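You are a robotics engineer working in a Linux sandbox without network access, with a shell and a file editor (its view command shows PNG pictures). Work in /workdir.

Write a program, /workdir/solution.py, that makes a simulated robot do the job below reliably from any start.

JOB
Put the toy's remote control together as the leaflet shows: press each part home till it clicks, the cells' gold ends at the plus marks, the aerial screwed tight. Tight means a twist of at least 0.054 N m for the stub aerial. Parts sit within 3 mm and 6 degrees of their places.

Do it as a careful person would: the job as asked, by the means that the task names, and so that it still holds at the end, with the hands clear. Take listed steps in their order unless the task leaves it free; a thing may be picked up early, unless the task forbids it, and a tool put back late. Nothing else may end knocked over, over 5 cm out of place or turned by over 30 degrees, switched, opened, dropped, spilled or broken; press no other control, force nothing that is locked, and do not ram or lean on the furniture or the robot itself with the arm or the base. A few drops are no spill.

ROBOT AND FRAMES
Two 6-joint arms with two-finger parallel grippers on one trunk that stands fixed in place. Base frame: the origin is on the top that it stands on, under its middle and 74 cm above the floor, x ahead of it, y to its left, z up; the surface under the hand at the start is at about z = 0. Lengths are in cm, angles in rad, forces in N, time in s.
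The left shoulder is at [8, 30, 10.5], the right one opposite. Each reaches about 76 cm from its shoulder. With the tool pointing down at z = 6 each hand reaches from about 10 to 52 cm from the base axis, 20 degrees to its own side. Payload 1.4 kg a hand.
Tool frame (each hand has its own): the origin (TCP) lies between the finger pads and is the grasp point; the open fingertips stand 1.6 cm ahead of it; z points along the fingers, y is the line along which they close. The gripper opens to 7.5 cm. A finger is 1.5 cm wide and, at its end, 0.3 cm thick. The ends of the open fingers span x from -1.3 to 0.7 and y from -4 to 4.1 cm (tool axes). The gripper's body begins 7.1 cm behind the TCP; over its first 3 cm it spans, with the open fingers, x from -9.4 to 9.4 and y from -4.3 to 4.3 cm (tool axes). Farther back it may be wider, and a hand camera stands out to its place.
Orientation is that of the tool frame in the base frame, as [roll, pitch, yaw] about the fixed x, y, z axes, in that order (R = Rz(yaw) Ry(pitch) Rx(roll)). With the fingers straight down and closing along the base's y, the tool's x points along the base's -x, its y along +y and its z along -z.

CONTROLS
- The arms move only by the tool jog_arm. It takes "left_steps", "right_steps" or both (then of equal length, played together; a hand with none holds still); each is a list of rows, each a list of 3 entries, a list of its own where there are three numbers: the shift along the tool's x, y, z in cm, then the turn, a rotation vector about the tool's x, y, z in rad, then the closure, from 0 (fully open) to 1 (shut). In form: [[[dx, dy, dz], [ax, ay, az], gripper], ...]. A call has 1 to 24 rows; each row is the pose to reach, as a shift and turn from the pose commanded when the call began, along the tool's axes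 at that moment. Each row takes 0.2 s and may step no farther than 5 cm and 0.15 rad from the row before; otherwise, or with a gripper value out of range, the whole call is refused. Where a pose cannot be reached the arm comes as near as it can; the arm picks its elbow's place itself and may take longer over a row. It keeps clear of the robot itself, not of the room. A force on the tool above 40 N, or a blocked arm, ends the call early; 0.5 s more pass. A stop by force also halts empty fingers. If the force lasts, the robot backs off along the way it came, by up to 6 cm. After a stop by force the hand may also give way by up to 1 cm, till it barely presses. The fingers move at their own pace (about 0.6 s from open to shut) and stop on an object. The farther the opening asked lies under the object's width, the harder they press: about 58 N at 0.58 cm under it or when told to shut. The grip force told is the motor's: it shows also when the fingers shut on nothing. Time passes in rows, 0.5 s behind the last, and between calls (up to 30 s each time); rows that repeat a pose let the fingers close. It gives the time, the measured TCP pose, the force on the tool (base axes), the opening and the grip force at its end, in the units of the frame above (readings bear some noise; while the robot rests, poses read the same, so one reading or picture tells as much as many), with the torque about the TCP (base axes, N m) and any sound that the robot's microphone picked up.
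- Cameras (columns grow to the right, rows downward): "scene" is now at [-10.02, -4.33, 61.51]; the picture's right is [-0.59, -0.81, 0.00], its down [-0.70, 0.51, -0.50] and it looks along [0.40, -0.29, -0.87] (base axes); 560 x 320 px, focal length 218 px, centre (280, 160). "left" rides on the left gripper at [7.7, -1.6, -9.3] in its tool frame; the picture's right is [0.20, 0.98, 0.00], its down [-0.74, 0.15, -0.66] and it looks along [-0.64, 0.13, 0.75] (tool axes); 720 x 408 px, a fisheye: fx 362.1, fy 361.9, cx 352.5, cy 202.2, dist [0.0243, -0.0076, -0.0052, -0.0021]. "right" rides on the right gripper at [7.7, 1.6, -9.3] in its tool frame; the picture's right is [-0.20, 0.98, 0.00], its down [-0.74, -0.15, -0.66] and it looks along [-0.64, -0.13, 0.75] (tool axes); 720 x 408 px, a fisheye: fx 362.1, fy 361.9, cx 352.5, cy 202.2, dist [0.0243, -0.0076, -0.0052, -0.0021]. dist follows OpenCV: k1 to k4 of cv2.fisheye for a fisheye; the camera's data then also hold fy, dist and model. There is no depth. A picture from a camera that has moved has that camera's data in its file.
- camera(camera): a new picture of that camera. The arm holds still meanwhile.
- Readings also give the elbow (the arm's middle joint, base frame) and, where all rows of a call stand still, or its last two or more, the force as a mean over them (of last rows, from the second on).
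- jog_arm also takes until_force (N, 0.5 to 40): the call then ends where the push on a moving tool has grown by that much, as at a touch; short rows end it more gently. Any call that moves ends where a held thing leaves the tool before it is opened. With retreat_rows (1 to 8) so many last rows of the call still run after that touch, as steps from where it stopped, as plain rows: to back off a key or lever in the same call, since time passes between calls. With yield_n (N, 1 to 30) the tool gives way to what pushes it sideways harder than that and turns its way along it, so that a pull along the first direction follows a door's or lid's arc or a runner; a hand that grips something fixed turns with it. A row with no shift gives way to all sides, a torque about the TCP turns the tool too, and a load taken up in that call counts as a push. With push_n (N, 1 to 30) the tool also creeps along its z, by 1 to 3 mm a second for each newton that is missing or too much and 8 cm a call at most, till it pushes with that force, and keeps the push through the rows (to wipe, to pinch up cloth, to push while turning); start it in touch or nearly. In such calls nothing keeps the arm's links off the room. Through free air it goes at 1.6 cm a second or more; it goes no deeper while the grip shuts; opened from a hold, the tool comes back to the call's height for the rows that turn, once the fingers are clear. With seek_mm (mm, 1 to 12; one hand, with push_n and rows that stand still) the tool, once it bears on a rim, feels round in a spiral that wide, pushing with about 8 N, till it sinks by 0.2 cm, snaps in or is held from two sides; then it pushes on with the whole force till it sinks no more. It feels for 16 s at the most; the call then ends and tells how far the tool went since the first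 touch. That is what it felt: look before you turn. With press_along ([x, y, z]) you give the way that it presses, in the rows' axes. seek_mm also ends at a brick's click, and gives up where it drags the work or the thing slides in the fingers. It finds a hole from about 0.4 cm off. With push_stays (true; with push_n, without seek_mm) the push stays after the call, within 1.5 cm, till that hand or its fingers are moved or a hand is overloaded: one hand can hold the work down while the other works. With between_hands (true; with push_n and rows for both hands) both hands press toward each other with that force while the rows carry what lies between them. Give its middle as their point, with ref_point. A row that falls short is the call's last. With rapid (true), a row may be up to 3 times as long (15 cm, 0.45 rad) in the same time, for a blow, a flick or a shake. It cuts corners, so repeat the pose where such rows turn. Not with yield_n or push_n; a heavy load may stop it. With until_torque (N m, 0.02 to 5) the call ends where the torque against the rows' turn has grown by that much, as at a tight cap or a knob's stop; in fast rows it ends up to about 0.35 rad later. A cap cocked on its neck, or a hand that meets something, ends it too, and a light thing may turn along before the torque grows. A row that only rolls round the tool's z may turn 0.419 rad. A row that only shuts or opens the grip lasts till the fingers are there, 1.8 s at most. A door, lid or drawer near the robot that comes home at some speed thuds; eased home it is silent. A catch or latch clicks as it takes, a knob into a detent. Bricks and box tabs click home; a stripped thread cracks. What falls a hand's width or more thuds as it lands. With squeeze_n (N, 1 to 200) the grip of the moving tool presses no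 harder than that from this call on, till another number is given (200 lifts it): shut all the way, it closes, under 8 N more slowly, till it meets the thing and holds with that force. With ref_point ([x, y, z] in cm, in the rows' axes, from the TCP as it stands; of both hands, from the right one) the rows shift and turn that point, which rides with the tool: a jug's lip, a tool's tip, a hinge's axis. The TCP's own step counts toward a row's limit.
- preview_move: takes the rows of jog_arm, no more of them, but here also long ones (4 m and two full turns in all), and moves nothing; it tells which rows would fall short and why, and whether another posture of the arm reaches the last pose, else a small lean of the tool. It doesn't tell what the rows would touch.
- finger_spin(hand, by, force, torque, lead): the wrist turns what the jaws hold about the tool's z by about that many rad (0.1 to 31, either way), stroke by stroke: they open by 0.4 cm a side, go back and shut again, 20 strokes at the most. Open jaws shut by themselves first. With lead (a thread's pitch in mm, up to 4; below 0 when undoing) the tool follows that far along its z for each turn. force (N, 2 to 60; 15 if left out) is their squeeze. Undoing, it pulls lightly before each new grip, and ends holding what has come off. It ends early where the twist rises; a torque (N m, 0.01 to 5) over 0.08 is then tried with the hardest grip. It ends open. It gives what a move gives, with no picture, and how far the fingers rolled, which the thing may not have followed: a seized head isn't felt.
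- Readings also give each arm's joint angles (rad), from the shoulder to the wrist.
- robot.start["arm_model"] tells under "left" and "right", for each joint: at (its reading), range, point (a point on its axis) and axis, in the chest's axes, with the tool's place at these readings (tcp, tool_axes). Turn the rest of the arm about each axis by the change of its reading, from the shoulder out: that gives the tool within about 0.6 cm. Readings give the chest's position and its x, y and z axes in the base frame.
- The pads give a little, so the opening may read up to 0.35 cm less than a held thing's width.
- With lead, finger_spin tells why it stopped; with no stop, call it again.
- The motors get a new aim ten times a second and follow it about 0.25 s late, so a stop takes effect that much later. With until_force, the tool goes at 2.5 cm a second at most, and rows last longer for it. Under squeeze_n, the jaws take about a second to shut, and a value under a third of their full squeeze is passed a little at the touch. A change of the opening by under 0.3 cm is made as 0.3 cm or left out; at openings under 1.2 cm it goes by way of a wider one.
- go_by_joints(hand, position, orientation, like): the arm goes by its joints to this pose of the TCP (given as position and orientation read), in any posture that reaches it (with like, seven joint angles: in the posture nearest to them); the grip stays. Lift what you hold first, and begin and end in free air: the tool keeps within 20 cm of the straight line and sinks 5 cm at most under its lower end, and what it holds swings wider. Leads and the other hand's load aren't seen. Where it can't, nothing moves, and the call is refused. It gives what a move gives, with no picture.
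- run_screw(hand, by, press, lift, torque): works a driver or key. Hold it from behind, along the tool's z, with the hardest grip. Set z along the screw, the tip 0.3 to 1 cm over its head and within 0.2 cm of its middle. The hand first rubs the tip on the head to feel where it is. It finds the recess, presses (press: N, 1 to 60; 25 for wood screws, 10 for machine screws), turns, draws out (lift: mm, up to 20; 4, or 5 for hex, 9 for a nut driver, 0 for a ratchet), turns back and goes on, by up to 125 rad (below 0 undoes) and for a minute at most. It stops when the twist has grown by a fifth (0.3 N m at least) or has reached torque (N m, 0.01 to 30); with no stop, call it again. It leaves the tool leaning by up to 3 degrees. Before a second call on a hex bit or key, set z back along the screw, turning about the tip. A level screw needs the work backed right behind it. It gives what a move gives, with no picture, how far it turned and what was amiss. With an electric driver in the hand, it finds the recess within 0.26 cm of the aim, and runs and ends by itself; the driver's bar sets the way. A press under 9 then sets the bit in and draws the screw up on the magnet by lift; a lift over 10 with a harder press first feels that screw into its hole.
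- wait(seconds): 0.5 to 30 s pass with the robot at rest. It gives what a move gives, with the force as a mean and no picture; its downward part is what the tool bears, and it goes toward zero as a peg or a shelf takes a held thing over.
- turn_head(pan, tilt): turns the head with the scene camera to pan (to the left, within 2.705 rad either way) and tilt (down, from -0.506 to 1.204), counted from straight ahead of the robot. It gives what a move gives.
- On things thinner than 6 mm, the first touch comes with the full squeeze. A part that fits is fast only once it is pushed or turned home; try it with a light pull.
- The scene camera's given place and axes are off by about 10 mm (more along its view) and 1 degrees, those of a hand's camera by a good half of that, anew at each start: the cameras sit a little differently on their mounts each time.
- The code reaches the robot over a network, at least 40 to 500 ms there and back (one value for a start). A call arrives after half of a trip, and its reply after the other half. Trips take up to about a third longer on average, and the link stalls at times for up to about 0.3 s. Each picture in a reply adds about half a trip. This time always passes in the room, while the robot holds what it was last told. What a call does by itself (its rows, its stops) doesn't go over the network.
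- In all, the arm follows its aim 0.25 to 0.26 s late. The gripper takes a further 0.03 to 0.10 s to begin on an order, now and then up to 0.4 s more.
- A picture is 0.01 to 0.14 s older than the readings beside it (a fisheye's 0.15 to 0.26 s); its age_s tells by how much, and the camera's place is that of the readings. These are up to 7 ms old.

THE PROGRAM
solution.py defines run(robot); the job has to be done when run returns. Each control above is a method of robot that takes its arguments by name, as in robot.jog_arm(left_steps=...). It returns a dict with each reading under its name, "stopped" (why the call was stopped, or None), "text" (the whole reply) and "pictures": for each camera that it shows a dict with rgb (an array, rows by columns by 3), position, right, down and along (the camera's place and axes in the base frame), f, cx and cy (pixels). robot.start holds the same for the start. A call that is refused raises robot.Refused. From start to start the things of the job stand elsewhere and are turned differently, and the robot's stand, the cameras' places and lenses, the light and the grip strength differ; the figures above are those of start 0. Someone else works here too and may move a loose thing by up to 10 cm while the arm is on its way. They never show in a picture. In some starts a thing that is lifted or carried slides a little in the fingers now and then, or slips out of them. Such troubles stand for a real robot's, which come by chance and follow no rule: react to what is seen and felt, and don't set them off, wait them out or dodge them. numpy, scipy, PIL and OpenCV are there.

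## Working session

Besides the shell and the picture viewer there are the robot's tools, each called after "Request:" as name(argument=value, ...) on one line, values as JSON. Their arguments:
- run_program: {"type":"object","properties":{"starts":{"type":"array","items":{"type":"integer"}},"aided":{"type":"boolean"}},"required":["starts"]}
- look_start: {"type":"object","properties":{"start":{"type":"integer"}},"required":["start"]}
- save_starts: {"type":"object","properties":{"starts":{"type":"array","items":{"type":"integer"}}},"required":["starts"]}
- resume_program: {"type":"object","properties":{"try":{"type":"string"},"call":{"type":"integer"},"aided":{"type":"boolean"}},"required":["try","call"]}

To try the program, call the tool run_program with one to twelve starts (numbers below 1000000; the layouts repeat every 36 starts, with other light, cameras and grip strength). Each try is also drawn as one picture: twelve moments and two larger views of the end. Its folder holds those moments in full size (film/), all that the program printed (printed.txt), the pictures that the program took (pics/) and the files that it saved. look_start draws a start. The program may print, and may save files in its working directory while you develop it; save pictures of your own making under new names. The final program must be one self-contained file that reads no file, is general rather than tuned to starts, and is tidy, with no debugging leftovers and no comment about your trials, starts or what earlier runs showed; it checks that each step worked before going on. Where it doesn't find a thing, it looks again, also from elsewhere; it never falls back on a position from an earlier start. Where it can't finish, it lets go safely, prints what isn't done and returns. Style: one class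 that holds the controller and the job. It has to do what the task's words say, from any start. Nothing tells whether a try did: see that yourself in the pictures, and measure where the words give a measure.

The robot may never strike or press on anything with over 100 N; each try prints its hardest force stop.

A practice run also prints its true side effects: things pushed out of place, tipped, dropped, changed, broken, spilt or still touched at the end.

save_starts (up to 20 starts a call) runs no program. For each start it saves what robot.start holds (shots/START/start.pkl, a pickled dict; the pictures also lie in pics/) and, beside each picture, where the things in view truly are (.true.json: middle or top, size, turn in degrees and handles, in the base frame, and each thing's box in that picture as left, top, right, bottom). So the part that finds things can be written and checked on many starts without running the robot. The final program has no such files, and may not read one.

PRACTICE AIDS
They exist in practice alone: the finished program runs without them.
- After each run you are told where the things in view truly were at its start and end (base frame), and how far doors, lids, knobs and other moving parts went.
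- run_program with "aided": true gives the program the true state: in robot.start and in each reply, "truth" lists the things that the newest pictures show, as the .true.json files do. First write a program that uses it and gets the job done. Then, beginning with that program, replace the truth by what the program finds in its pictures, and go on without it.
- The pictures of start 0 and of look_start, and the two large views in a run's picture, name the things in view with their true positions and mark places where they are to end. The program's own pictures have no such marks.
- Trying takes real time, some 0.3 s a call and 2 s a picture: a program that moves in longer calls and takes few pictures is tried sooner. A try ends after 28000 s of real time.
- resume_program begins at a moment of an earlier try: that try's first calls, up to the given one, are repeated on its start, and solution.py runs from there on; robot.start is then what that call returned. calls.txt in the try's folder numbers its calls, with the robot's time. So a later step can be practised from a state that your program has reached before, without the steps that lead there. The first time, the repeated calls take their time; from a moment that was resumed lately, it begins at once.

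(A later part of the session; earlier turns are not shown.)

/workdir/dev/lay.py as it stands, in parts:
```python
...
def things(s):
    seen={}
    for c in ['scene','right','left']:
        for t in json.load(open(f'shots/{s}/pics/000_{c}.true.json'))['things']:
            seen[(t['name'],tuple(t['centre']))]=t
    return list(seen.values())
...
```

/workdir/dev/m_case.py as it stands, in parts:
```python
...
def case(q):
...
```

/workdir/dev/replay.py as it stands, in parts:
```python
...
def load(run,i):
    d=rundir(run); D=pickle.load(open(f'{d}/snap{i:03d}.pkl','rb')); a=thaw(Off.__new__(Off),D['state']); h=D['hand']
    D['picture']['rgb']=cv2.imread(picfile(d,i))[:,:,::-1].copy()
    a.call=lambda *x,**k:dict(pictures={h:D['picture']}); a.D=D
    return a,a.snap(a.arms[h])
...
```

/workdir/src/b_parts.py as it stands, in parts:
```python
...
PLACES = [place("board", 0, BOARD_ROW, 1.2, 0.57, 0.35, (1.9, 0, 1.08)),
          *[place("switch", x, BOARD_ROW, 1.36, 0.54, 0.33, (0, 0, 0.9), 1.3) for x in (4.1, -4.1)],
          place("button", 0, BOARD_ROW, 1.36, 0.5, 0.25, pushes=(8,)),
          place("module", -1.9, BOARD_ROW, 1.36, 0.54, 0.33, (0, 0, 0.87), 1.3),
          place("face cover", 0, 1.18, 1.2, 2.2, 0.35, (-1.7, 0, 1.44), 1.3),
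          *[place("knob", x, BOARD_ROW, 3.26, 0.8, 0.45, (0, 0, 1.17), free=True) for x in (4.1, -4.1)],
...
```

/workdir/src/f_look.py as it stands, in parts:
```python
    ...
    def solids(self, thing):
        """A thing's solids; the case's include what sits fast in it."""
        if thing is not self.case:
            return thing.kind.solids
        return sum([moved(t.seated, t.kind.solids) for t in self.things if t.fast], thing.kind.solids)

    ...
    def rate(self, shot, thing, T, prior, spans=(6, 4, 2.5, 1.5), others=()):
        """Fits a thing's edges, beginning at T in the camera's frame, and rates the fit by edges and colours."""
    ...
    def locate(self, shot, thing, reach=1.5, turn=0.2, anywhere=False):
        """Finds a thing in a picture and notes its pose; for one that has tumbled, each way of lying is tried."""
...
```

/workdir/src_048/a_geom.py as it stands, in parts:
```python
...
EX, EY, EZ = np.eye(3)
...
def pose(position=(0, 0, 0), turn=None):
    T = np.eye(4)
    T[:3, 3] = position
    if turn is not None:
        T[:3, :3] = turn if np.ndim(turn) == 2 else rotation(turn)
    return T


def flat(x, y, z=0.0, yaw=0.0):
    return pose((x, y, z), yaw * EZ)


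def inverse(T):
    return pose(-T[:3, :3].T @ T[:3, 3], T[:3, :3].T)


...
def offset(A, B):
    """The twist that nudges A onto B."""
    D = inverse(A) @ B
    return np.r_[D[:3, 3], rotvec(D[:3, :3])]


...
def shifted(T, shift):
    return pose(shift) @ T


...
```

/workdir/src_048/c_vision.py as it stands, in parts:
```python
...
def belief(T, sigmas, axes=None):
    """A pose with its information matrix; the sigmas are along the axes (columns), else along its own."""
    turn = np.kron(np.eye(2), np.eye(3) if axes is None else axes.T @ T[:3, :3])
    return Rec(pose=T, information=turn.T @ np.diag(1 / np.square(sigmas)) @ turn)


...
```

```bash
cd /workdir; export OMP_NUM_THREADS=1; cat > /tmp/t21.py <<'EOF'
exec(open('/workdir/dev/replay.py').read())
out=pickle.load(open('/tmp/bc.pkl','rb'))
def measure(a,shot):
    part=a.things[3]; part.tumbled=part.astray=False
    seat=PLACES[-1].pose
    part.seated=shifted(seat,0.4*EZ); part.pose=a.case.pose@part.seated
    r=a.locate(shot,a.case,anywhere=True)
    if r is None: return None
    C=r.pose; T=C@part.seated; others=[(a.solids(a.case),C)]
    res=[]
    for dx in (0,-0.4,0.4):
        f=a.rate(shot,part,T@flat(dx,0),belief(T,(0.5,0.1,0.2,0.02,0.02,0.015)),(6,4,2.5,1.5),others)
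        res.append(f)
    f=max(res,key=lambda f:f.merit)
    o=offset(seat,inverse(C)@f.pose)
    return o,f,np.sqrt(np.diag(np.linalg.inv(f.information+belief(T,(0.5,0.1,0.2,0.02,0.02,0.015)).information)))
for run,i,tr,cam,op in out:
    if cam[2]<15.5 or tr[3]>8: continue
    a,shot=load(run,i); m=measure(a,shot)
    if m is None: print(run,i,None); continue
    o,f,s=m
    print(run,i,cam,op,'true',tr[0],'est',(o[:3]+(0,-1.92,1.8)).round(2),'ex %.2f'%(o[0]-tr[0][0]),'q%.2f s%.2f'%(f.quality,f.score),'sx%.2f'%s[0])
EOF
python /tmp/t21.py | cut -c1-150 | head -90
```

```text
47:132 906 [10. -4. 18.] 2.7 true [0.08, -1.92, 2.0] est [ 0.13 -1.95  2.23] ex 0.05 q0.95 s0.87 sx0.02
47:132 909 [ 7. -4. 18.] 0.0 true [0.08, -1.92, 2.0] est [ 0.22 -1.79  2.17] ex 0.14 q0.83 s0.79 sx0.21
47:133 953 [-14.  -0.  17.] 2.7 true [-0.05, -1.9, 2.1] est [ 0.02 -1.89  2.14] ex 0.07 q0.97 s0.82 sx0.02
47:133 957 [ 9. -4. 19.] 0.0 true [-0.05, -1.9, 2.1] est [ 0.05 -1.81  2.02] ex 0.10 q0.85 s0.72 sx0.10
47:135 1062 [-12.  -0.  16.] 2.6 true [0.03, -1.92, 2.1] est [ 0.03 -1.87  2.06] ex 0.00 q0.98 s0.90 sx0.02
47:135 1067 [ 7. -5. 17.] 0.0 true [0.03, -1.92, 2.1] est [-0.03 -1.78  2.2 ] ex -0.06 q0.82 s0.77 sx0.21
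47:136 975 [-13.  -1.  16.] 2.7 true [0.08, -1.93, 2.0] est [-0.07 -1.88  2.14] ex -0.15 q0.98 s0.89 sx0.02
47:136 979 [ 7. -0. 20.] 0.0 true [0.08, -1.93, 2.0] est [ 0.02 -1.89  2.27] ex -0.06 q0.87 s0.76 sx0.50
47:136 982 [ 7. -0. 17.] 0.0 true [0.08, -1.93, 2.0] est [-0.   -1.89  2.08] ex -0.08 q0.87 s0.73 sx0.50
47:136 984 [ 7. -0. 16.] 0.0 true [0.08, -1.93, 2.0] est [ 0.   -1.89  2.14] ex -0.08 q0.86 s0.75 sx0.50
47:138 1010 [ 7. -3. 17.] 0.0 true [-0.04, -1.81, 2.0] est [ 0.27 -1.88  2.19] ex 0.31 q0.96 s0.87 sx0.09
47:139 1027 [-12.  -0.  16.] 2.8 true [-0.06, -1.93, 2.1] est [ 0.01 -1.89  2.08] ex 0.07 q0.98 s0.91 sx0.02
47:139 1031 [ 7. -1. 21.] 0.0 true [-0.06, -1.93, 2.1] est [-0.   -1.92  2.03] ex 0.06 q0.89 s0.62 sx0.50
47:139 1034 [ 7. -0. 17.] 0.0 true [-0.06, -1.93, 2.1] est [ 0.01 -1.88  2.19] ex 0.07 q0.90 s0.47 sx0.50
47:139 1036 [ 6. -1. 17.] 0.0 true [-0.06, -1.93, 2.1] est [ 0.02 -1.89  2.29] ex 0.08 q0.92 s0.58 sx0.50
47:140 900 [ 7. -1. 19.] 0.0 true [-0.17, -1.9, 2.4] est [ 0.02 -1.91  2.77] ex 0.19 q0.90 s0.83 sx0.50
47:143 1022 [11. -4. 17.] 2.6 true [-0.03, -2.02, 2.2] est [ 0.35 -2.03  2.31] ex 0.38 q0.78 s0.90 sx0.01
47:143 1025 [ 8. -4. 17.] 0.0 true [-0.03, -2.02, 2.2] est [-0.11 -1.88  1.79] ex -0.08 q0.96 s0.81 sx0.08
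47:143 1038 [ 8. -4. 17.] 0.0 true [0.05, -1.97, 2.2] est [-0.08 -1.85  1.79] ex -0.13 q0.85 s0.79 sx0.09
48:144 975 [-13.  -0.  17.] 2.6 true [-0.02, -1.9, 2.0] est [ 0.02 -1.89  2.02] ex 0.04 q0.97 s0.91 sx0.03
48:144 978 [ 6. -8. 19.] 0.0 true [-0.02, -1.9, 2.0] est [-0.   -1.55  1.85] ex 0.02 q0.40 s0.62 sx0.01
48:145 973 [-12.  -4.  17.] 2.6 true [0.07, -1.88, 2.0] est [-0.69 -1.91  2.19] ex -0.76 q0.96 s0.87 sx0.13
48:145 977 [ 6. -1. 19.] 0.0 true [0.07, -1.88, 2.0] est [ 0.02 -1.88  2.32] ex -0.05 q0.97 s0.74 sx0.50
48:145 981 [ 6. -1. 16.] 0.0 true [0.07, -1.88, 2.0] est [ 0.   -1.89  2.12] ex -0.07 q0.90 s0.78 sx0.50
48:146 958 [11. -3. 19.] 2.7 true [-0.06, -1.94, 2.0] est [ 0.13 -1.9   2.22] ex 0.19 q0.95 s0.84 sx0.02
48:146 961 [ 8. -3. 19.] 0.0 true [-0.06, -1.94, 2.0] est [-0.01 -1.84  2.14] ex 0.05 q0.90 s0.73 sx0.50
48:147 944 [-13.  -1.  17.] 2.8 true [-0.04, -1.96, 2.0] est [ 0.01 -1.87  2.01] ex 0.05 q0.97 s0.91 sx0.02
48:147 949 [ 7. -0. 19.] 0.0 true [-0.04, -1.96, 2.0] est [ 0.01 -1.88  2.33] ex 0.05 q0.93 s0.78 sx0.50
48:147 952 [ 6. -1. 16.] 0.0 true [-0.04, -1.96, 2.0] est [-0.   -1.88  2.2 ] ex 0.04 q0.97 s0.77 sx0.50
48:147 954 [ 6. -1. 16.] 0.0 true [-0.04, -1.96, 2.0] est [ 0.   -1.88  2.22] ex 0.04 q0.97 s0.77 sx0.50
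48:148 990 [-12.  -0.  17.] 2.6 true [-0.05, -1.9, 2.0] est [-0.03 -1.86  2.05] ex 0.02 q0.96 s0.88 sx0.07
48:148 994 [ 8. -1. 17.] 0.0 true [-0.05, -1.9, 2.0] est [ 0.09 -1.9   2.11] ex 0.14 q0.98 s0.89 sx0.09
48:149 1099 [-13.  -3.  18.] 2.6 true [0.1, -1.91, 2.0] est [-0.14 -1.93  2.25] ex -0.24 q0.97 s0.89 sx0.03
48:149 1103 [ 6. -1. 21.] 0.0 true [0.1, -1.91, 2.0] est [-0.   -1.9   2.39] ex -0.10 q0.97 s0.85 sx0.50
48:149 1106 [ 7. -1. 17.] 0.0 true [0.1, -1.91, 2.0] est [-0.   -1.89  2.3 ] ex -0.10 q0.97 s0.83 sx0.50
48:149 1108 [ 6. -1. 17.] 0.0 true [0.1, -1.91, 2.0] est [-0.   -1.89  2.27] ex -0.10 q0.97 s0.85 sx0.50
48:149 1110 [ 7. -1. 17.] 0.0 true [0.1, -1.91, 2.0] est [-0.   -1.89  2.24] ex -0.10 q0.97 s0.83 sx0.50
48:149 1119 [-10.   2.  17.] 3.0 true [-0.05, -2.02, 1.8] est [ 0.02 -1.94  1.84] ex 0.07 q0.97 s0.87 sx0.12
48:150 1022 [-13.  -4.  16.] 2.7 true [-0.05, -1.87, 2.0] est [-0.03 -1.91  1.95] ex 0.02 q0.96 s0.76 sx0.02
48:150 1026 [ 8. -3. 19.] 0.0 true [-0.05, -1.87, 2.0] est [ 0.34 -1.96  2.46] ex 0.39 q0.92 s0.88 sx0.10
48:151 992 [11. -3. 18.] 2.8 true [0.0, -1.92, 2.0] est [ 0.38 -1.93  2.27] ex 0.38 q0.81 s0.84 sx0.01
48:151 995 [ 8. -3. 18.] 0.0 true [0.0, -1.92, 2.0] est [ 0.26 -1.83  2.15] ex 0.26 q0.86 s0.78 sx0.23
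48:152 1181 [11. -4. 18.] 2.6 true [-0.03, -1.92, 2.0] est [ 0.25 -1.85  2.03] ex 0.28 q0.94 s0.78 sx0.01
48:152 1184 [ 8. -4. 18.] 0.0 true [-0.03, -1.92, 2.0] est [ 0.07 -1.78  2.05] ex 0.10 q0.86 s0.74 sx0.10
48:153 881 [ 8. -4. 20.] 2.6 true [0.0, -1.92, 2.0] est [-0.11 -1.79  1.63] ex -0.11 q0.68 s0.78 sx0.01
48:153 884 [ 8. -4. 18.] 0.0 true [0.0, -1.92, 2.0] est [ 0.12 -1.79  2.11] ex 0.12 q0.89 s0.77 sx0.10
48:154 860 [-12.   0.  16.] 2.7 true [0.02, -1.81, 2.0] est [ 0.03 -1.81  2.01] ex 0.01 q0.96 s0.89 sx0.09
48:154 864 [ 7. -4. 17.] 0.0 true [0.02, -1.81, 2.0] est [ 0.18 -1.75  2.17] ex 0.16 q0.74 s0.75 sx0.22
48:155 953 [-13.  -0.  17.] 2.6 true [-0.01, -1.81, 2.0] est [-0.05 -1.83  2.08] ex -0.04 q0.96 s0.80 sx0.07
48:155 957 [ 8. -4. 18.] 0.0 true [-0.01, -1.81, 2.0] est [ 0.2  -1.79  2.18] ex 0.21 q0.83 s0.76 sx0.22
49:156 959 [11. -4. 18.] 2.6 true [-0.03, -1.88, 2.0] est [ 0.05 -1.85  2.06] ex 0.08 q0.93 s0.79 sx0.03
49:156 962 [ 8. -4. 18.] 0.0 true [-0.03, -1.88, 2.0] est [ 0.21 -1.78  2.17] ex 0.24 q0.83 s0.74 sx0.22
49:157 982 [-12.  -1.  17.] 2.8 true [0.6, -1.97, 2.5] est [ 0.43 -2.    2.48] ex -0.17 q0.91 s0.91 sx0.03
49:157 986 [ 8. -3. 18.] 0.0 true [0.6, -1.97, 2.5] est [ 0.98 -1.93  2.57] ex 0.38 q0.80 s0.80 sx0.07
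49:157 1006 [-7. -8. 17.] 3.0 true [0.6, -1.97, 2.5] est [ 0.65 -2.02  2.34] ex 0.05 q0.95 s0.66 sx0.01
49:157 1009 [ 6. -7. 18.] 0.0 true [0.6, -1.97, 2.5] est [ 0.29 -2.    2.24] ex -0.31 q0.93 s0.64 sx0.05
49:157 1026 [-7. -9. 17.] 3.0 true [0.6, -1.97, 2.5] est [ 0.65 -2.04  2.35] ex 0.05 q0.96 s0.66 sx0.01
49:157 1028 [ -8. -10.  18.] 3.0 true [0.6, -1.97, 2.5] est [ 0.66 -2.01  2.34] ex 0.06 q0.93 s0.61 sx0.01
49:157 1031 [-9. -5. 20.] 4.0 true [0.6, -1.97, 2.5] est [ 0.53 -1.95  2.41] ex -0.07 q0.87 s0.68 sx0.02
49:157 1036 [-9. -3. 17.] 4.0 true [0.6, -1.97, 2.5] est [ 0.28 -2.05  3.  ] ex -0.32 q0.79 s0.79 sx0.01
49:157 1044 [-7. -8. 17.] 3.0 true [0.61, -1.95, 2.5] est [ 0.62 -1.94  2.46] ex 0.01 q0.87 s0.63 sx0.01
49:157 1046 [ -7. -11.  19.] 3.0 true [0.61, -1.95, 2.5] est [ 0.62 -1.93  2.39] ex 0.01 q0.86 s0.60 sx0.01
49:157 1049 [-10.  -5.  20.] 4.0 true [0.61, -1.95, 2.5] est [ 0.69 -1.84  1.94] ex 0.08 q0.89 s0.81 sx0.03
49:157 1052 [-10.  -2.  16.] 4.0 true [0.61, -1.95, 2.5] est [ 0.46 -1.92  2.38] ex -0.15 q0.90 s0.83 sx0.01
49:157 1084 [-6. -9. 17.] 3.0 true [0.91, -1.92, 2.2] est [ 0.5  -2.08  2.29] ex -0.41 q0.77 s0.64 sx0.02
49:157 1086 [ -6. -12.  19.] 3.0 true [0.91, -1.92, 2.2] est [ 0.65 -2.03  2.23] ex -0.26 q0.77 s0.62 sx0.01
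49:157 1091 [10. -2. 20.] 3.1 true [0.91, -1.92, 2.2] est [ 0.13 -1.94  2.17] ex -0.78 q0.85 s0.72 sx0.02
49:157 1094 [11. -1. 16.] 3.1 true [0.91, -1.92, 2.2] est [ 0.91 -1.89  2.55] ex -0.00 q0.89 s0.80 sx0.01
49:157 1106 [ -6. -10.  17.] 3.0 true [0.96, -2.1, 2.2] est [ 0.15 -2.06  2.1 ] ex -0.81 q0.66 s0.61 sx0.01
49:157 1108 [ -6. -11.  19.] 3.0 true [0.96, -2.1, 2.2] est [ 0.2  -2.26  2.46] ex -0.76 q0.74 s0.65 sx0.01
49:157 1112 [-9. -4. 22.] 3.1 true [0.96, -2.1, 2.2] est [ 0.62 -2.17  2.13] ex -0.34 q0.80 s0.85 sx0.02
49:157 1117 [-10.  -3.  17.] 3.1 true [0.96, -2.1, 2.2] est [-1.63 -2.07  3.12] ex -2.59 q0.83 s0.81 sx0.06
49:157 1177 [-13.  -3.  17.] 2.6 true [0.07, -1.91, 2.0] est [-0.89 -1.93  2.29] ex -0.96 q0.92 s0.86 sx0.08
49:157 1182 [ 8. -3. 18.] 0.0 true [0.07, -1.91, 2.0] est [-0.   -1.88  2.05] ex -0.07 q0.88 s0.80 sx0.50
49:158 873 [11. -4. 18.] 2.8 true [-0.05, -1.87, 2.0] est [ 0.21 -1.82  1.87] ex 0.26 q0.93 s0.78 sx0.01
49:158 876 [ 8. -4. 18.] 0.0 true [-0.05, -1.87, 2.0] est [ 0.18 -1.75  2.17] ex 0.23 q0.76 s0.71 sx0.23
49:159 983 [11. -4. 19.] 2.8 true [-0.05, -2.16, 2.2] est [ 0.39 -2.1   2.37] ex 0.44 q0.88 s0.89 sx0.02
49:159 986 [ 8. -4. 19.] 0.0 true [-0.05, -2.16, 2.2] est [ 0.36 -2.07  2.32] ex 0.41 q0.95 s0.90 sx0.10
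49:159 1008 [-9.  7. 17.] 1.6 true [0.05, -2.14, 2.2] est [ 0.05 -2.07  2.07] ex -0.00 q0.94 s0.85 sx0.01
49:159 1013 [ 9. -4. 19.] 0.0 true [0.05, -2.14, 2.2] est [ 0.44 -2.11  2.45] ex 0.39 q0.94 s0.89 sx0.10
49:160 1072 [-12.  -0.  17.] 2.6 true [0.0, -1.91, 2.0] est [ 0.02 -1.88  2.02] ex 0.02 q0.96 s0.90 sx0.05
49:160 1076 [ 6.  0. 19.] 0.0 true [0.0, -1.91, 2.0] est [ 0.18 -1.87  2.32] ex 0.18 q0.97 s0.80 sx0.10
49:160 1079 [ 6.  0. 16.] 0.0 true [0.0, -1.91, 2.0] est [-0.   -1.91  1.98] ex -0.00 q0.89 s0.79 sx0.50
49:161 1126 [11. -0. 18.] 2.8 true [0.22, -1.93, 2.4] est [ 0.23 -1.9   2.48] ex 0.01 q0.97 s0.86 sx0.02
49:161 1130 [ 8. -4. 18.] 0.0 true [0.22, -1.93, 2.4] est [-0.01 -1.77  2.2 ] ex -0.23 q0.86 s0.76 sx0.21
49:161 1151 [11. -1. 17.] 2.8 true [0.22, -1.93, 2.4] est [ 0.26 -1.87  2.38] ex 0.04 q0.95 s0.92 sx0.12
49:161 1155 [ 8. -4. 18.] 0.0 true [0.22, -1.93, 2.4] est [-0.   -1.77  2.2 ] ex -0.22 q0.86 s0.74 sx0.21
49:161 1174 [11. -1. 17.] 2.8 true [0.22, -1.93, 2.4] est [ 0.09 -1.88  2.37] ex -0.13 q0.98 s0.92 sx0.12
49:161 1176 [11. -2. 18.] 2.8 true [0.22, -1.93, 2.4] est [ 0.08 -1.86  2.31] ex -0.14 q0.98 s0.92 sx0.09
49:161 1179 [11. -2. 18.] 3.1 true [0.22, -1.93, 2.4] est [ 0.2  -1.91  2.44] ex -0.02 q0.97 s0.87 sx0.02
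```

```bash
cd /workdir; cat src/e_motion.py
```

```text
# ---------------------------------------------------------------- the controller and the job

TROUBLES = (RuntimeError, ValueError, cv2.error)


class Assembler:
    """Drives the two arms and does the job. A step that goes wrong raises RuntimeError."""

    def __init__(self, robot):
        self.robot = robot
        self.reading = robot.start
        self.random = np.random.default_rng(1)
        self.arms = {}
        for hand in HANDS:
            arm = self.arms[hand] = arm_of(robot.start["arm_model"][hand], np.array(robot.start["chest position"]))
            arm.hand, arm.closure, arm.held, arm.span, arm.caution, arm.trail = hand, 0.0, None, 0.0, 3.0, []
        self.things = [new_thing(name) for name in LARGE + SMALL]
        self.case, self.rest = self.things[:2]
        self.sightings, self.groups, self.clicked, self.plus = [], 0, False, np.zeros(2)
        self.shunned, self.busy, self.thread = [], self.arms["right"], None
        self.stand = [(flat(-2, 0), (-5, -5, 0), (5, 5, 2.5)), (flat(-2, 0), (-5, -4.2, 0), (4.2, 4.2, 70))]
        self.fences = [(flat(*arm.points[0, :2]), (-3.3, -10, 0), (3.3, 10, 6.4)) for arm in self.arms.values()]
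        self.fences += [(T, np.add(low, 0.8), np.subtract(high, 0.8)) for T, low, high in self.stand]
        self.stand += [(flat(*arm.points[0, :2]), (-3.3, -width, 0), (3.3, width, height))
                       for arm in self.arms.values() for width, height in ((10, 0.35), (3.3, 5))]
        self.room = []

    # ------------------------------------------------------------ where the arms are

    def other(self, arm):
        return self.arms[HANDS[1 - HANDS.index(arm.hand)]]

    def joints(self, arm):
        """The true joint angles as far as they are known: the readings and the fitted offsets."""
        return backward(arm, shifted(tool_of(self.reading, arm.hand), arm.shift)) + arm.bias

    def tool(self, arm):
        return forward(arm, self.joints(arm))

    def opening(self, arm):
        return self.reading[arm.hand + "_opening"]

    def remote(self):
        """The case and what has been fitted to it."""
        return [self.case] + [t for t in self.things if t.seated is not None]

    def boxes(self, skip=()):
        """Boxes around the things that lie about; till the aerial is found, it may stand anywhere.

        While a part is astray, each solid of the remote has a box of its own.
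        """
        boxes, fine = [], any(t.astray for t in self.things)
        for t in self.things:
            if t.pose is not None and t.holder is None and not any(t is s for s in skip):
                apart = fine and (t is self.case or t.seated is not None)
                boxes += [(t.pose, *bounds([s])) for s in t.kind.solids] if apart else [(t.pose, t.kind.low, t.kind.high)]
        unknown = any(t.name == "aerial" and t.pose is None for t in self.things)
        return boxes + [(flat(0, 0), (-99, -99, -9), (99, 99, 7))] * unknown

    def may_lie(self, spots):
        """Tells for each spot whether it is on the table and not taken up by the robot or the leaflet."""
        below = spots * (1, 1, 0) - 5 * EZ
        return (box_gaps(self.room, below) > -2) & (box_gaps([column(*box) for box in self.stand], below) > 0)

    def balls(self, arm, joints, opening=None):
        """Centres and radii of balls around the links and the gripper's body."""
        body, _ = hand_balls(arm.hand, self.opening(arm) if opening is None else opening)
        links, tools = arm_balls(arm, joints)
        return np.concatenate([links, carry_all(tools, body[:, :3])], -2), np.r_[arm.radii, body[:, 3]]

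    def clearance(self, arm, joints, opening=None, skip=(), load=True, partner=True):
        """Three gaps for each posture: of the whole arm from the room, of the fingers and load from the parts, and of
        the hand from the fences that the robot keeps around itself, which go by the joints' readings."""
        opening = self.opening(arm) if opening is None else opening
        joints = np.where(np.isnan(joints), arm.home, joints)
        centres, radii = self.balls(arm, joints, opening)
        body, tips = hand_balls(arm.hand, opening)
        gripper = np.vstack([body[4:], tips[::3]])
        as_read = carry_all(forward(arm, joints - arm.bias), gripper[:, :3]) - arm.shift
        fenced = (box_gaps(self.fences, as_read) - gripper[:, 3]).min(1)
        if load and arm.held is not None:
            part = arm.held.kind
            grid = lattice(np.eye(3), (part.high - part.low) / 2, (4, 1, 1)) + part.middle
            tips = np.vstack([tips, np.c_[carry(arm.held.in_tool, grid), np.zeros(len(grid))]])
        ends = carry_all(forward(arm, joints), tips[:, :3])
        boxes = self.boxes(skip) + self.stand
        moving, sizes = np.concatenate([centres, ends], 1), np.r_[radii, tips[:, 3]]
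        hand, upper = len(arm.radii), np.flatnonzero(arm.links < 2)
        gaps = [(box_gaps(self.room, moving) - sizes).min(1) - arm.caution,
                (np.minimum(box_gaps(boxes, centres[:, 3:]), centres[:, 3:, 2]) - radii[3:]).min(1),
                ball_gaps(moving[:, hand:], sizes[hand:], centres[:, upper], radii[upper]) + 0.3,
                (centres[:, hand - 1, :2] - arm.points[0, :2]) @ (1, 1j) * np.exp(-1j * joints[:, 0]) - 6]
        other = self.other(arm)
        others, other_radii = self.balls(other, self.joints(other))
        if partner:
            other_tips = hand_balls(other.hand, self.opening(other))[1][::3]
            others = np.vstack([others, carry(self.tool(other), other_tips[:, :3])])
            gaps.append(ball_gaps(moving, sizes, others, np.r_[other_radii, other_tips[:, 3]]) - 2.5 - other.caution)
        else:
            gaps.append(ball_gaps(moving, sizes, other.points[1] + np.outer((-1.5, 4, 9), EZ), np.full(3, 7.5)))
        near = (np.minimum(box_gaps(boxes, ends), ends[..., 2] + (len(skip) > 0) * 9) - tips[:, 3]).min(1)
        return np.real(gaps).min(0), near - arm.caution, np.minimum(fenced, gaps[2])

    # ------------------------------------------------------------ moving

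    def call(self, control, **arguments):
        try:
            reply = getattr(self.robot, control)(**arguments)
        except self.robot.Refused as refusal:
            raise RuntimeError(f"{control} was refused: {refusal}") from None
        if "left_position" in reply:
            self.reading = reply
        self.clicked |= "snap" in reply["text"] or "click" in reply["text"]
        return reply

    def steps(self, arm, rows):
        return {arm.hand + "_steps": [[row[:3].tolist(), row[3:].tolist(), arm.closure] for row in rows]}

    def empty(self, arm):
        return self.opening(arm) < arm.span / 2

    def jog(self, arm, rows, must_reach=False, **options):
        """Plays rows of twists along the tool's axes; tells whether they ran to their end."""
        reply = self.call("jog_arm", **self.steps(arm, rows), **options)
        self.busy, short = arm, "out of reach" in reply["text"]
        if arm.held is not None and arm.closure == 1 and (self.empty(arm) or "left the tool" in str(reply["stopped"])):
            raise RuntimeError(f"the {arm.held.name} has slipped out")
        if short and must_reach:
            raise RuntimeError("a pose is out of reach")
        return not (short or reply["stopped"])

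    def play(self, arm, path, stride=3.5, **options):
        """Follows a dense path of true joint angles that begins where the arm is."""
        poses = forward(arm, path - arm.bias)
        start, rows = poses[0], paced(poses, stride)
        while rows:
            if not self.jog(arm, [offset(start, row) for row in rows[:24]], **options):
                return False
            start, rows = rows[:24][-1], rows[24:]
        return True

    def move(self, arm, goal, stride=2.0, within=0.25, **options):
        """Moves the tool straight to a pose and corrects what the readings show it has missed."""
        for _ in range(4):
            miss = offset(self.tool(arm), goal)
            count = int(max(np.linalg.norm(miss[:3]), 20 * np.linalg.norm(miss[3:]))) + 1
            path = backward(arm, glide(self.tool(arm), goal, count))
            if leeway(arm, path).min() < -0.01:
                raise RuntimeError("a pose is out of reach")
            if not self.play(arm, np.vstack([self.joints(arm), path]), stride, **options):
                return False
            miss = offset(self.tool(arm), goal)
            if np.linalg.norm(miss[:3]) < within and np.linalg.norm(miss[3:]) < 0.03:
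                break
        return True

    def rise(self, arm, height, back=False):
        """Lifts the tool or draws it back by up to that much, as far as the arm reaches."""
        for _ in range(2):
            start = self.tool(arm)
            lifts = glide(start, within_reach(arm, withdrawn(start, height, back)), 12)
            count = int(np.cumprod(leeway(arm, backward(arm, lifts)) > 0).sum())
            if not count or self.move(arm, lifts[count - 1], within=0.6):
                return

    def route(self, arm, goal, margin):
        """A joint path to the goal that keeps clear, found among the arm's latest postures and random ones."""
        start = self.joints(arm)
        needs = [min(gaps.min() - 0.3, most) for gaps, most in zip(self.clearance(arm, np.array([start, goal])), margin)]

        def free(postures):
            return np.all([gaps >= need for gaps, need in zip(self.clearance(arm, postures), needs)], 0)

        def between(a, b):
            return np.linspace(a, b, int(np.max(abs(b - a) * (25, 25, 20, 12, 12, 8))) + 3)

        if free(between(start, goal)).all():
            return between(start, goal)
        shares = np.clip(self.random.uniform(-0.3, 1.3, (400, 1)), 0, 1)
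        scatter = self.random.normal(size=(400, 6)) * self.random.uniform(0.1, 1, (400, 1)) * (0.4, 0.5, 0.5, 0.4, 0.2, 0.6)
        nodes = start + shares * (goal - start) + scatter
        nodes = np.vstack(arm.trail + [nodes[(leeway(arm, nodes) > 0.04) & (nodes[:, 2] > 0.7)]])
        nodes = np.vstack([start, goal, nodes[free(nodes)][:80]])
        costs = np.linalg.norm((nodes[:, None] - nodes) * (1, 1, 1, 0.6, 0.6, 0.3), axis=2) + 0.1
        checked = {}
        for _ in range(400):
            before = dijkstra(costs, indices=1, return_predecessors=True)[1]
            if before[0] < 0:
                break
            legs = [(0, before[0])]
            while legs[-1][1] != 1:
                legs.append((legs[-1][1], before[legs[-1][1]]))
            for a, b in legs:
                if (a, b) not in checked:
                    checked[a, b] = free(between(nodes[a], nodes[b])).all()
                if not checked[a, b]:
                    costs[a, b] = costs[b, a] = 0
                    break
            else:
                return np.vstack([between(nodes[a], nodes[b]) for a, b in legs])
        return None

    def way(self, arm, goal):
        path = self.route(arm, goal, (3.0, 2.5, 3.2))
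        return self.route(arm, goal, (1.2, 1.0, 1.5)) if path is None else path

    def go(self, arm, goal):
        """Takes the arm through free air to true joint angles."""
        for _ in range(3):
            path = self.way(arm, goal)
            if path is not None and self.play(arm, path):
                arm.trail = (list(path[::-4]) + arm.trail)[:20]
                return
            self.rise(arm, 2)
        raise RuntimeError(f"the {arm.hand} arm finds no way")

    def make_room(self, arm, postures):
        """Folds the other arm away if it stands near any of these postures."""
        other = self.other(arm)
        centres, radii = self.balls(arm, np.asarray(postures))
        centres, radii = centres.reshape(-1, 3), np.tile(radii, len(centres))
        if other.held is not None or ball_gaps(*self.balls(other, self.joints(other)), centres, radii) > 9:
            return
        parks = np.array([(yaw, swing, bend, 1.0, PI / 2, 0) for yaw in np.arange(-1.4, 1.5, 0.2)
                          for swing, bend in ((-0.7, 2.1), (-0.3, 1.7), (0.0, 1.6))])
        room, near, _ = self.clearance(other, parks)
        gaps = np.minimum(ball_gaps(*self.balls(other, parks), centres, radii), 16)
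        self.go(other, parks[np.argmax(gaps + 6 * np.minimum(room, 3) + 6 * np.minimum(near, 3) - 2 * abs(parks[:, 0]))])

    def travel(self, arm, goal):
        joints = backward(arm, goal)
        if leeway(arm, joints) < 0:
            raise RuntimeError("a pose is out of reach")
        self.make_room(arm, np.linspace(self.joints(arm), joints, 4))
        self.go(arm, joints)

    def set_opening(self, arm, opening):
        arm.closure = float(np.clip(1 - opening / 7.5, 0, 1))
        return self.jog(arm, [np.zeros(6)])

    def grip(self, arm, force):
        arm.closure = 1.0
        self.jog(arm, [np.zeros(6)], squeeze_n=force)
        self.jog(arm, [np.zeros(6)] * 2)
        arm.span = self.opening(arm)
```

```bash
cd /workdir; cat src/i_find.py; cat src/g_plan.py
```

```text
    # ------------------------------------------------------------ finding things

    def photograph_room(self):
        shots = []
        for pan in (0, 0.8, -0.8):
            self.call("turn_head", pan=pan, tilt=1.05)
            picture = self.call("camera", camera="scene")["pictures"]["scene"]
            shots.append(develop(picture, table_colour(picture), camera_of(picture)))
            shots[-1].hidden = self.blocked(shots[-1], [])
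        return shots

    def calibrate_head(self, shots):
        """Corrects the place of the head's camera by the things that the hands have found."""
        middle = flat(25, 0)
        solids = sum([moved(inverse(middle) @ t.pose, t.kind.solids) for t in self.things if t.pose is not None], [])
        given = inverse(shots[0].camera) @ middle
        _, guess = search(shots[0], solids, [NAVY, ORANGE, PALE], given, lattice(np.eye(3), (4, 4, 0), (8, 8, 0)), count=3000)
        fitted = fit([(shots[0], solids, [])], guess, belief(given, [2, 2, 1.5, 0.02, 0.02, 0.02]), (5, 4, 3, 2, 1.5)).pose
        for shot in shots:
            shot.camera = shot.camera @ given @ inverse(fitted)

    def map_room(self, shots):
        """Finds the leaflet and the table's edges; there are walls at two of these and a neighbour's table at the third."""
        views = np.array([ground_view(shot) for shot in shots])
        bare = views.sum(0) / np.maximum((views != 0).sum(0), 1)
        table, (depth, width) = table_frame(bare)
        inside = (abs(carry(inverse(table), GROUND)[..., :2]) < (depth, width)).all(-1)
        leaflet = leaflet_frame(bare * inside, yaw_of(table))
        self.room = [(leaflet, (0, -21, -9), (19, 21, 6)), (leaflet, (2.5, -21, -9), (16, 21, 27)),
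                     (table, (depth, -200, -9), (200, 200, 99)), (table, (-200, -200, -9), (200, -width, 99)),
                     (table, (-200, width + 5, -9), (200, 200, 28)), (table, (-200, width, -9), (200, 200, -1)),
                     (table, (-200, -200, -9), (-depth, 200, -1))]

    def nearest_arms(self, point):
        return sorted(self.arms.values(), key=lambda arm: np.linalg.norm(arm.points[0, :2] - point[:2]))

    def scan(self, shot, wanted):
        """Takes from a picture the large things that are known already, and the wanted ones that it shows."""
        view = inverse(shot.camera)
        for thing in self.things:
            if thing.pose is None or thing.holder or thing.seated is not None:
                continue
            middle = carry(view, thing.pose[:3, 3])
            twin = any(t.name == thing.name for t in wanted)
            if (thing.name in LARGE or twin) and np.linalg.norm(middle) < 50 and look_up(shot, project(shot.lens, middle))[2]:
                self.locate(shot, thing, 3.0)
        for thing in wanted:
            if thing.pose is None:
                self.locate(shot, thing, anywhere=True)

    def all_found(self, wanted):
        """Once each of the things seems to be found, takes a closer look at the doubtful ones."""
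        if all(thing.pose is not None for thing in wanted):
            for thing in wanted:
                if thing.trust < SURE and not any(arm.caution for arm in self.arms.values()):
                    self.inspect(thing)
        return all(thing.pose is not None for thing in wanted)

    def search_table(self, wanted, rounds=3):
        """Looks over the table with the hands' cameras, bit by bit; tells whether the wanted things were found."""
        reach = np.min([np.linalg.norm(GROUND - arm.points[0] * (1, 1, 0), axis=2) for arm in self.arms.values()], 0)
        worth = (self.may_lie(GROUND) & (reach > 7) & (reach < 56)) * np.exp(-(((GROUND - (25, -5, 0)) / (30, 55, 1)) ** 2).sum(2))
        for distance, heading in ((33, 0.0), (27, 0.9), (23, -0.9))[:rounds]:
            unseen = worth * self.random.uniform(0.8, 1.2, worth.shape)
            heading += self.random.uniform(-0.5, 0.5) * min(len(self.shunned), 2)
            for _ in range(32):
                if self.all_found(wanted):
                    return True
                density = cv2.GaussianBlur(unseen, (0, 0), 5) * (unseen > 0)
                if density.max() < 0.04:
                    break
                point = GROUND.reshape(-1, 3)[density.argmax()]
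                unseen[np.linalg.norm(GROUND - point, axis=2) < 5] = 0
                arm = self.nearest_arms(point)[0]
                if self.aim(arm, point, distance=distance, heading=heading):
                    shot = self.snap(arm)
                    self.scan(shot, wanted)
                    shot.hidden |= self.blocked(shot, self.room[:2])
                    clear = (ground_view(shot) != 0) & (np.linalg.norm(GROUND - shot.camera[:3, 3], axis=2) < distance + 11)
                    unseen[cv2.erode(clear.astype(np.uint8), np.ones((5, 5), np.uint8)) > 0] = 0
        return self.all_found(wanted)

    def tumble(self, thing):
        """Allows that a part lies in another way than it did."""
        if thing.place is not None:
            thing.seated, thing.tumbled, thing.trust = None, True, 0.0

    def inspect(self, thing):
        """Looks at a thing from close by, if need be from several sides; unless it shows there, its pose is forgotten."""
        near, far = self.nearest_arms(thing.pose[:2, 3])
        sightings = 0
        for arm, view in ((near, {}), (near, dict(distance=28, heading=1.0)), (far, dict(distance=26)),
                          (near, dict(distance=28, heading=-1.0)), (near, dict(distance=22, heading=0.5))):
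            if self.look_at(arm, thing, **view):
                sightings += 1
                if thing.trust > SURE or sightings == 3:
                    thing.tumbled = False
                    return True
            elif not sightings:
                self.tumble(thing)
        thing.pose = thing.group = None
        return False

    def find(self, thing):
        """Looks at a thing where it was last seen; if it isn't there, searches the whole table."""
        for _ in range(2):
            if (thing.pose is not None or self.search_table([thing])) and self.inspect(thing):
                return
        raise RuntimeError(f"the {thing.name} is lost")

    def tune(self, arm):
        """Looks at a large thing from several postures, which tells how far the joints' readings are off."""
        sightings = 0
        for thing in sorted(self.things[:len(LARGE)], key=lambda t: abs(np.linalg.norm(t.pose[:2, 3] - arm.points[0, :2]) - 28)
                            + 8 * (t is self.rest)):
            for heading, lean, distance in ((0, (0, 0.1), 27), (1.3, (0.3, 0.3), 27), (-1.3, (-0.3, -0.1), 27),
                                            (0, (0, 0.5), 30), (0.4, (0, -0.1), 25)):
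                sightings += self.look_at(arm, thing, distance=distance, heading=heading, lean=lean) is not None
            if sightings >= 4:
                arm.caution = 0.0
                return
        raise RuntimeError(f"the {arm.hand} hand's camera shows too little")

    def survey(self):
        """Maps the room and finds the large things, by which the cameras and the arms are calibrated."""
        shots = self.photograph_room()
        self.map_room(shots)
        for arm in self.arms.values():
            self.rise(arm, 16 - self.tool(arm)[2, 3])
        if not self.search_table(self.things[:len(LARGE)]):
            raise RuntimeError("the case, the covers and the parts rest are not all found")
        for arm in self.arms.values():
            if arm.caution:
                self.tune(arm)
        self.calibrate_head(shots)
        self.map_room(shots)

    def take_stock(self):
        """Finds the small parts, so as to keep clear of them. One that stays hidden is looked for when its turn comes."""
        self.search_table(self.things, 2)
        for thing in self.things:
            if thing.pose is None and thing.name == "aerial":
                self.find(thing)
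            elif thing.pose is not None and thing.trust < SURE:
                self.inspect(thing)

    # ------------------------------------------------------------ planning

    def awkwardness(self, arm, tools, opening, skip, lift=4.5, back=False):
        """What it costs to come to each tool pose, from above or along the fingers; infinite where that can't be done.

        Poses like those in which the present step has gone wrong cost more. The fingers may brush what lies beside a
        part that is astray.
        """
        stack = np.stack([withdrawn(tools, distance, back) for distance in (0, lift / 3, lift)])
        joints = backward(arm, stack)
        slack = leeway(arm, joints).min(0)
        costs = np.where(slack > 0.03, 4 * np.maximum(0.2 - slack, 0), np.inf)
        able = np.isfinite(costs)
        if able.any():
            room, near, fenced = [gaps.reshape(3, -1).min(0) for gaps in self.clearance(
                arm, joints[:, able].reshape(-1, 6), opening, skip, load=False, partner=False)]
            least = -0.6 if any(t.astray for t in skip) else 0.08
            crowding = 0.5 * np.maximum(3.2 - room, 0) ** 2 + 2.5 * np.maximum(2 - fenced, 0)
            crowding += 2 * np.maximum(0.6 - near, 0) + 12 * np.maximum(-near, 0)
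            costs[able] += np.where((room > 0.7) & (near > least) & (fenced > -1), crowding, np.inf)
        for hand, tool in self.shunned:
            costs += (hand == arm.hand) * np.exp(-(((tools - tool) / (0.6, 0.6, 0.6, 10)) ** 2).sum((1, 2)))
        return costs

    def pick_options(self, thing):
        """For each arm and hold: the cost of taking a thing where it lies, the opening and the tool's pose on it.

        The more often the step has gone wrong, the more of the choice is left to chance.
        """
        holds = GRASPS[thing.name]
        wide, narrow = np.minimum(holds[0].width + np.array([holds[0].spare, 0.75]), 7.5)
        support = self.support(thing, thing.pose[:2, 3])
        skip = [thing, self.rest] if support.raised else [thing]
        styles = [(wide, 0, 0, 0), (narrow, 0, 0, 0.4), (narrow, 0.7, 0, 3), (narrow, -0.7, 0, 3)]
        if thing.astray:
            styles += [(narrow, slant, lift, 0.5 + 3 * lift) for slant in (0, 0.3, -0.3) for lift in (0, 0.2)]
        costs, openings, approaches = [], [], []
        for opening, slant, lift, extra in styles:
            sink = 0.15 * (thing.name == "cell" and not support.firm)
            tools = shifted(np.array([slanted(hold, slant, opening) for hold in holds]), (lift - sink) * EZ)
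            extra = extra + self.random.uniform(0, 0.6 * len(self.shunned), len(tools))
            costs.append([self.awkwardness(arm, thing.pose @ tools, opening, skip, thing.kind.lift, not support.raised)
                          + extra for arm in self.arms.values()])
            openings.append(opening)
            approaches.append(tools)
        best = np.argmin(costs, 0)
        return Rec(costs=np.min(costs, 0) + [hold.cost for hold in holds], openings=np.array(openings)[best],
                   approaches=np.array(approaches)[best, np.arange(len(holds))])

    def place_costs(self, thing, goals, skip=(), suits=None):
        """For each goal, arm and hold: the cost of setting a thing there; suits rates the tool poses for an arm."""
        holds = GRASPS[thing.name]
        tools = (np.asarray(goals)[:, None] @ np.array([hold.tool for hold in holds])).reshape(-1, 4, 4)
        costs = []
        for arm in self.arms.values():
            extra = suits(arm, tools) if suits else np.zeros(len(tools))
            able = np.isfinite(extra)
            extra[able] += self.awkwardness(arm, tools[able], holds[0].width + 0.6, [thing, *skip])
            costs.append(extra.reshape(len(goals), -1))
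        return np.stack(costs, 1)

    def plan(self, thing, picks, places):
        """The cheapest way to take a thing straight to one of the goals that the costs of places are for."""
        totals = picks.costs + places
        goal, arm, hold = np.unravel_index(totals.argmin(), totals.shape)
        return Rec(arm=self.arms[HANDS[arm]], hold=GRASPS[thing.name][hold], goal=goal, cost=totals.min(),
                   pick=(arm, hold), opening=picks.openings[arm, hold], approach=picks.approaches[arm, hold])

    def allowed(self, thing, plan):
        """Close to the robot itself, asks it whether the arm may come to the planned hold."""
        arm, back = plan.arm, not self.support(thing, thing.pose[:2, 3]).raised
        joints = backward(arm, np.array([withdrawn(thing.pose @ plan.approach, distance, back)
                                         for distance in (thing.kind.lift, 2.2, -0.2)]))
        if self.clearance(arm, joints, plan.opening)[2].min() > 4:
            return True
        self.set_opening(arm, plan.opening)
        self.make_room(arm, np.linspace(self.joints(arm), joints[0], 4))
        path = self.way(arm, joints[0])
        if path is None:
            return False
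        poses = forward(arm, np.vstack([path[np.linspace(0, len(path) - 1, 16).astype(int)], joints[1:]]) - arm.bias)
        reply = self.call("preview_move", **self.steps(arm, [offset(poses[0], row) for row in poses[1:]]))
        return "every row is in reach" in reply["text"]

    def free_spots(self, thing, near=(24, 0), margin=2.5):
        """Spots on the bare table, the best first, each as the poses in which the thing has room there."""
        grid = lattice(np.eye(3), (14, 44, 0), (7, 22, 0)) + (26, 0, 0)
        poses = np.array([[flat(x, y, thing.kind.stand, yaw) for yaw in ROUND] for x, y, _ in grid])
        body = lattice(np.eye(3), (thing.kind.high - thing.kind.low) / 2, (4, 1, 0)) + thing.kind.middle
        points = carry_all(poses, body) * (1, 1, 0)
        gaps = box_gaps([column(*box) for box in self.boxes([thing]) + self.room + self.stand], points).min(-1)
        costs = np.linalg.norm(grid[:, :2] - near, axis=1) + 2 * np.maximum(margin + 3 - gaps.max(1), 0)
        return [poses[k][gaps[k] > margin] for k in np.argsort(costs) if gaps[k].max() > margin]

    def relay(self, thing, picks, onward):
        """The best plan for setting a thing down where a hand can take it on; onward are the costs from there."""
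        plans, tried = [], []
        for poses in self.free_spots(thing):
            if len(tried) == 14 or plans and plans[0].cost < 0.4 * len(tried) + 2 + picks.costs.min():
                break
            if all(np.linalg.norm(poses[0][:2, 3] - spot) > 5 for spot in tried):
                tried.append(poses[0][:2, 3])
                there = self.place_costs(thing, poses)
                further = (there + onward + [hold.cost for hold in GRASPS[thing.name]]).min((1, 2))
                plan = self.plan(thing, picks, there + np.minimum(further, 20)[:, None, None])
                plan.spot = poses[plan.goal]
                plans = sorted(plans + [plan], key=lambda p: p.cost)
        if not plans or not np.isfinite(plans[0].cost):
            raise RuntimeError(f"no hand can take the {thing.name}")
        return plans[0]

    def choose(self, thing, places, patience):
        """The plan for the next pick: straight to a goal, or else to a spot on the table."""
        picks = self.pick_options(thing)
        for _ in range(25):
            plan = self.plan(thing, picks, places)
            plan.spot = None
            if plan.cost >= places.min() + patience or not self.support(thing, thing.pose[:2, 3]).firm:
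                plan = self.relay(thing, picks, places.min(0))
            self.trace("plan", (thing.name, plan.arm.hand, plan.cost, places.min(), None if plan.spot is None else plan.spot[:2, 3]))
            if self.allowed(thing, plan):
                return plan
            picks.costs[plan.pick] = np.inf
        raise RuntimeError(f"no hand may take the {thing.name}")

    def fetch(self, thing, goals, skip=(), suits=None, extra=0.0):
        """Takes a thing so that it can be brought to one of the goals, by way of the table if need be."""
        name, places = thing.name, self.place_costs(thing, goals, skip, suits) + np.reshape(extra, (-1, 1, 1))
        if not np.isfinite(places.min()):
            raise RuntimeError(f"no hand reaches the place for the {name}")
        for patience in (2.5, 5, 50, 50):
            plan = self.choose(thing, places, patience)
            self.pick(thing, plan)
            if plan.spot is None:
                return plan
            self.set_down(plan.arm, plan.spot)
            self.find(thing)
            if thing.name != name:
                break
        raise RuntimeError(f"the {name} can't be taken to its place")
```

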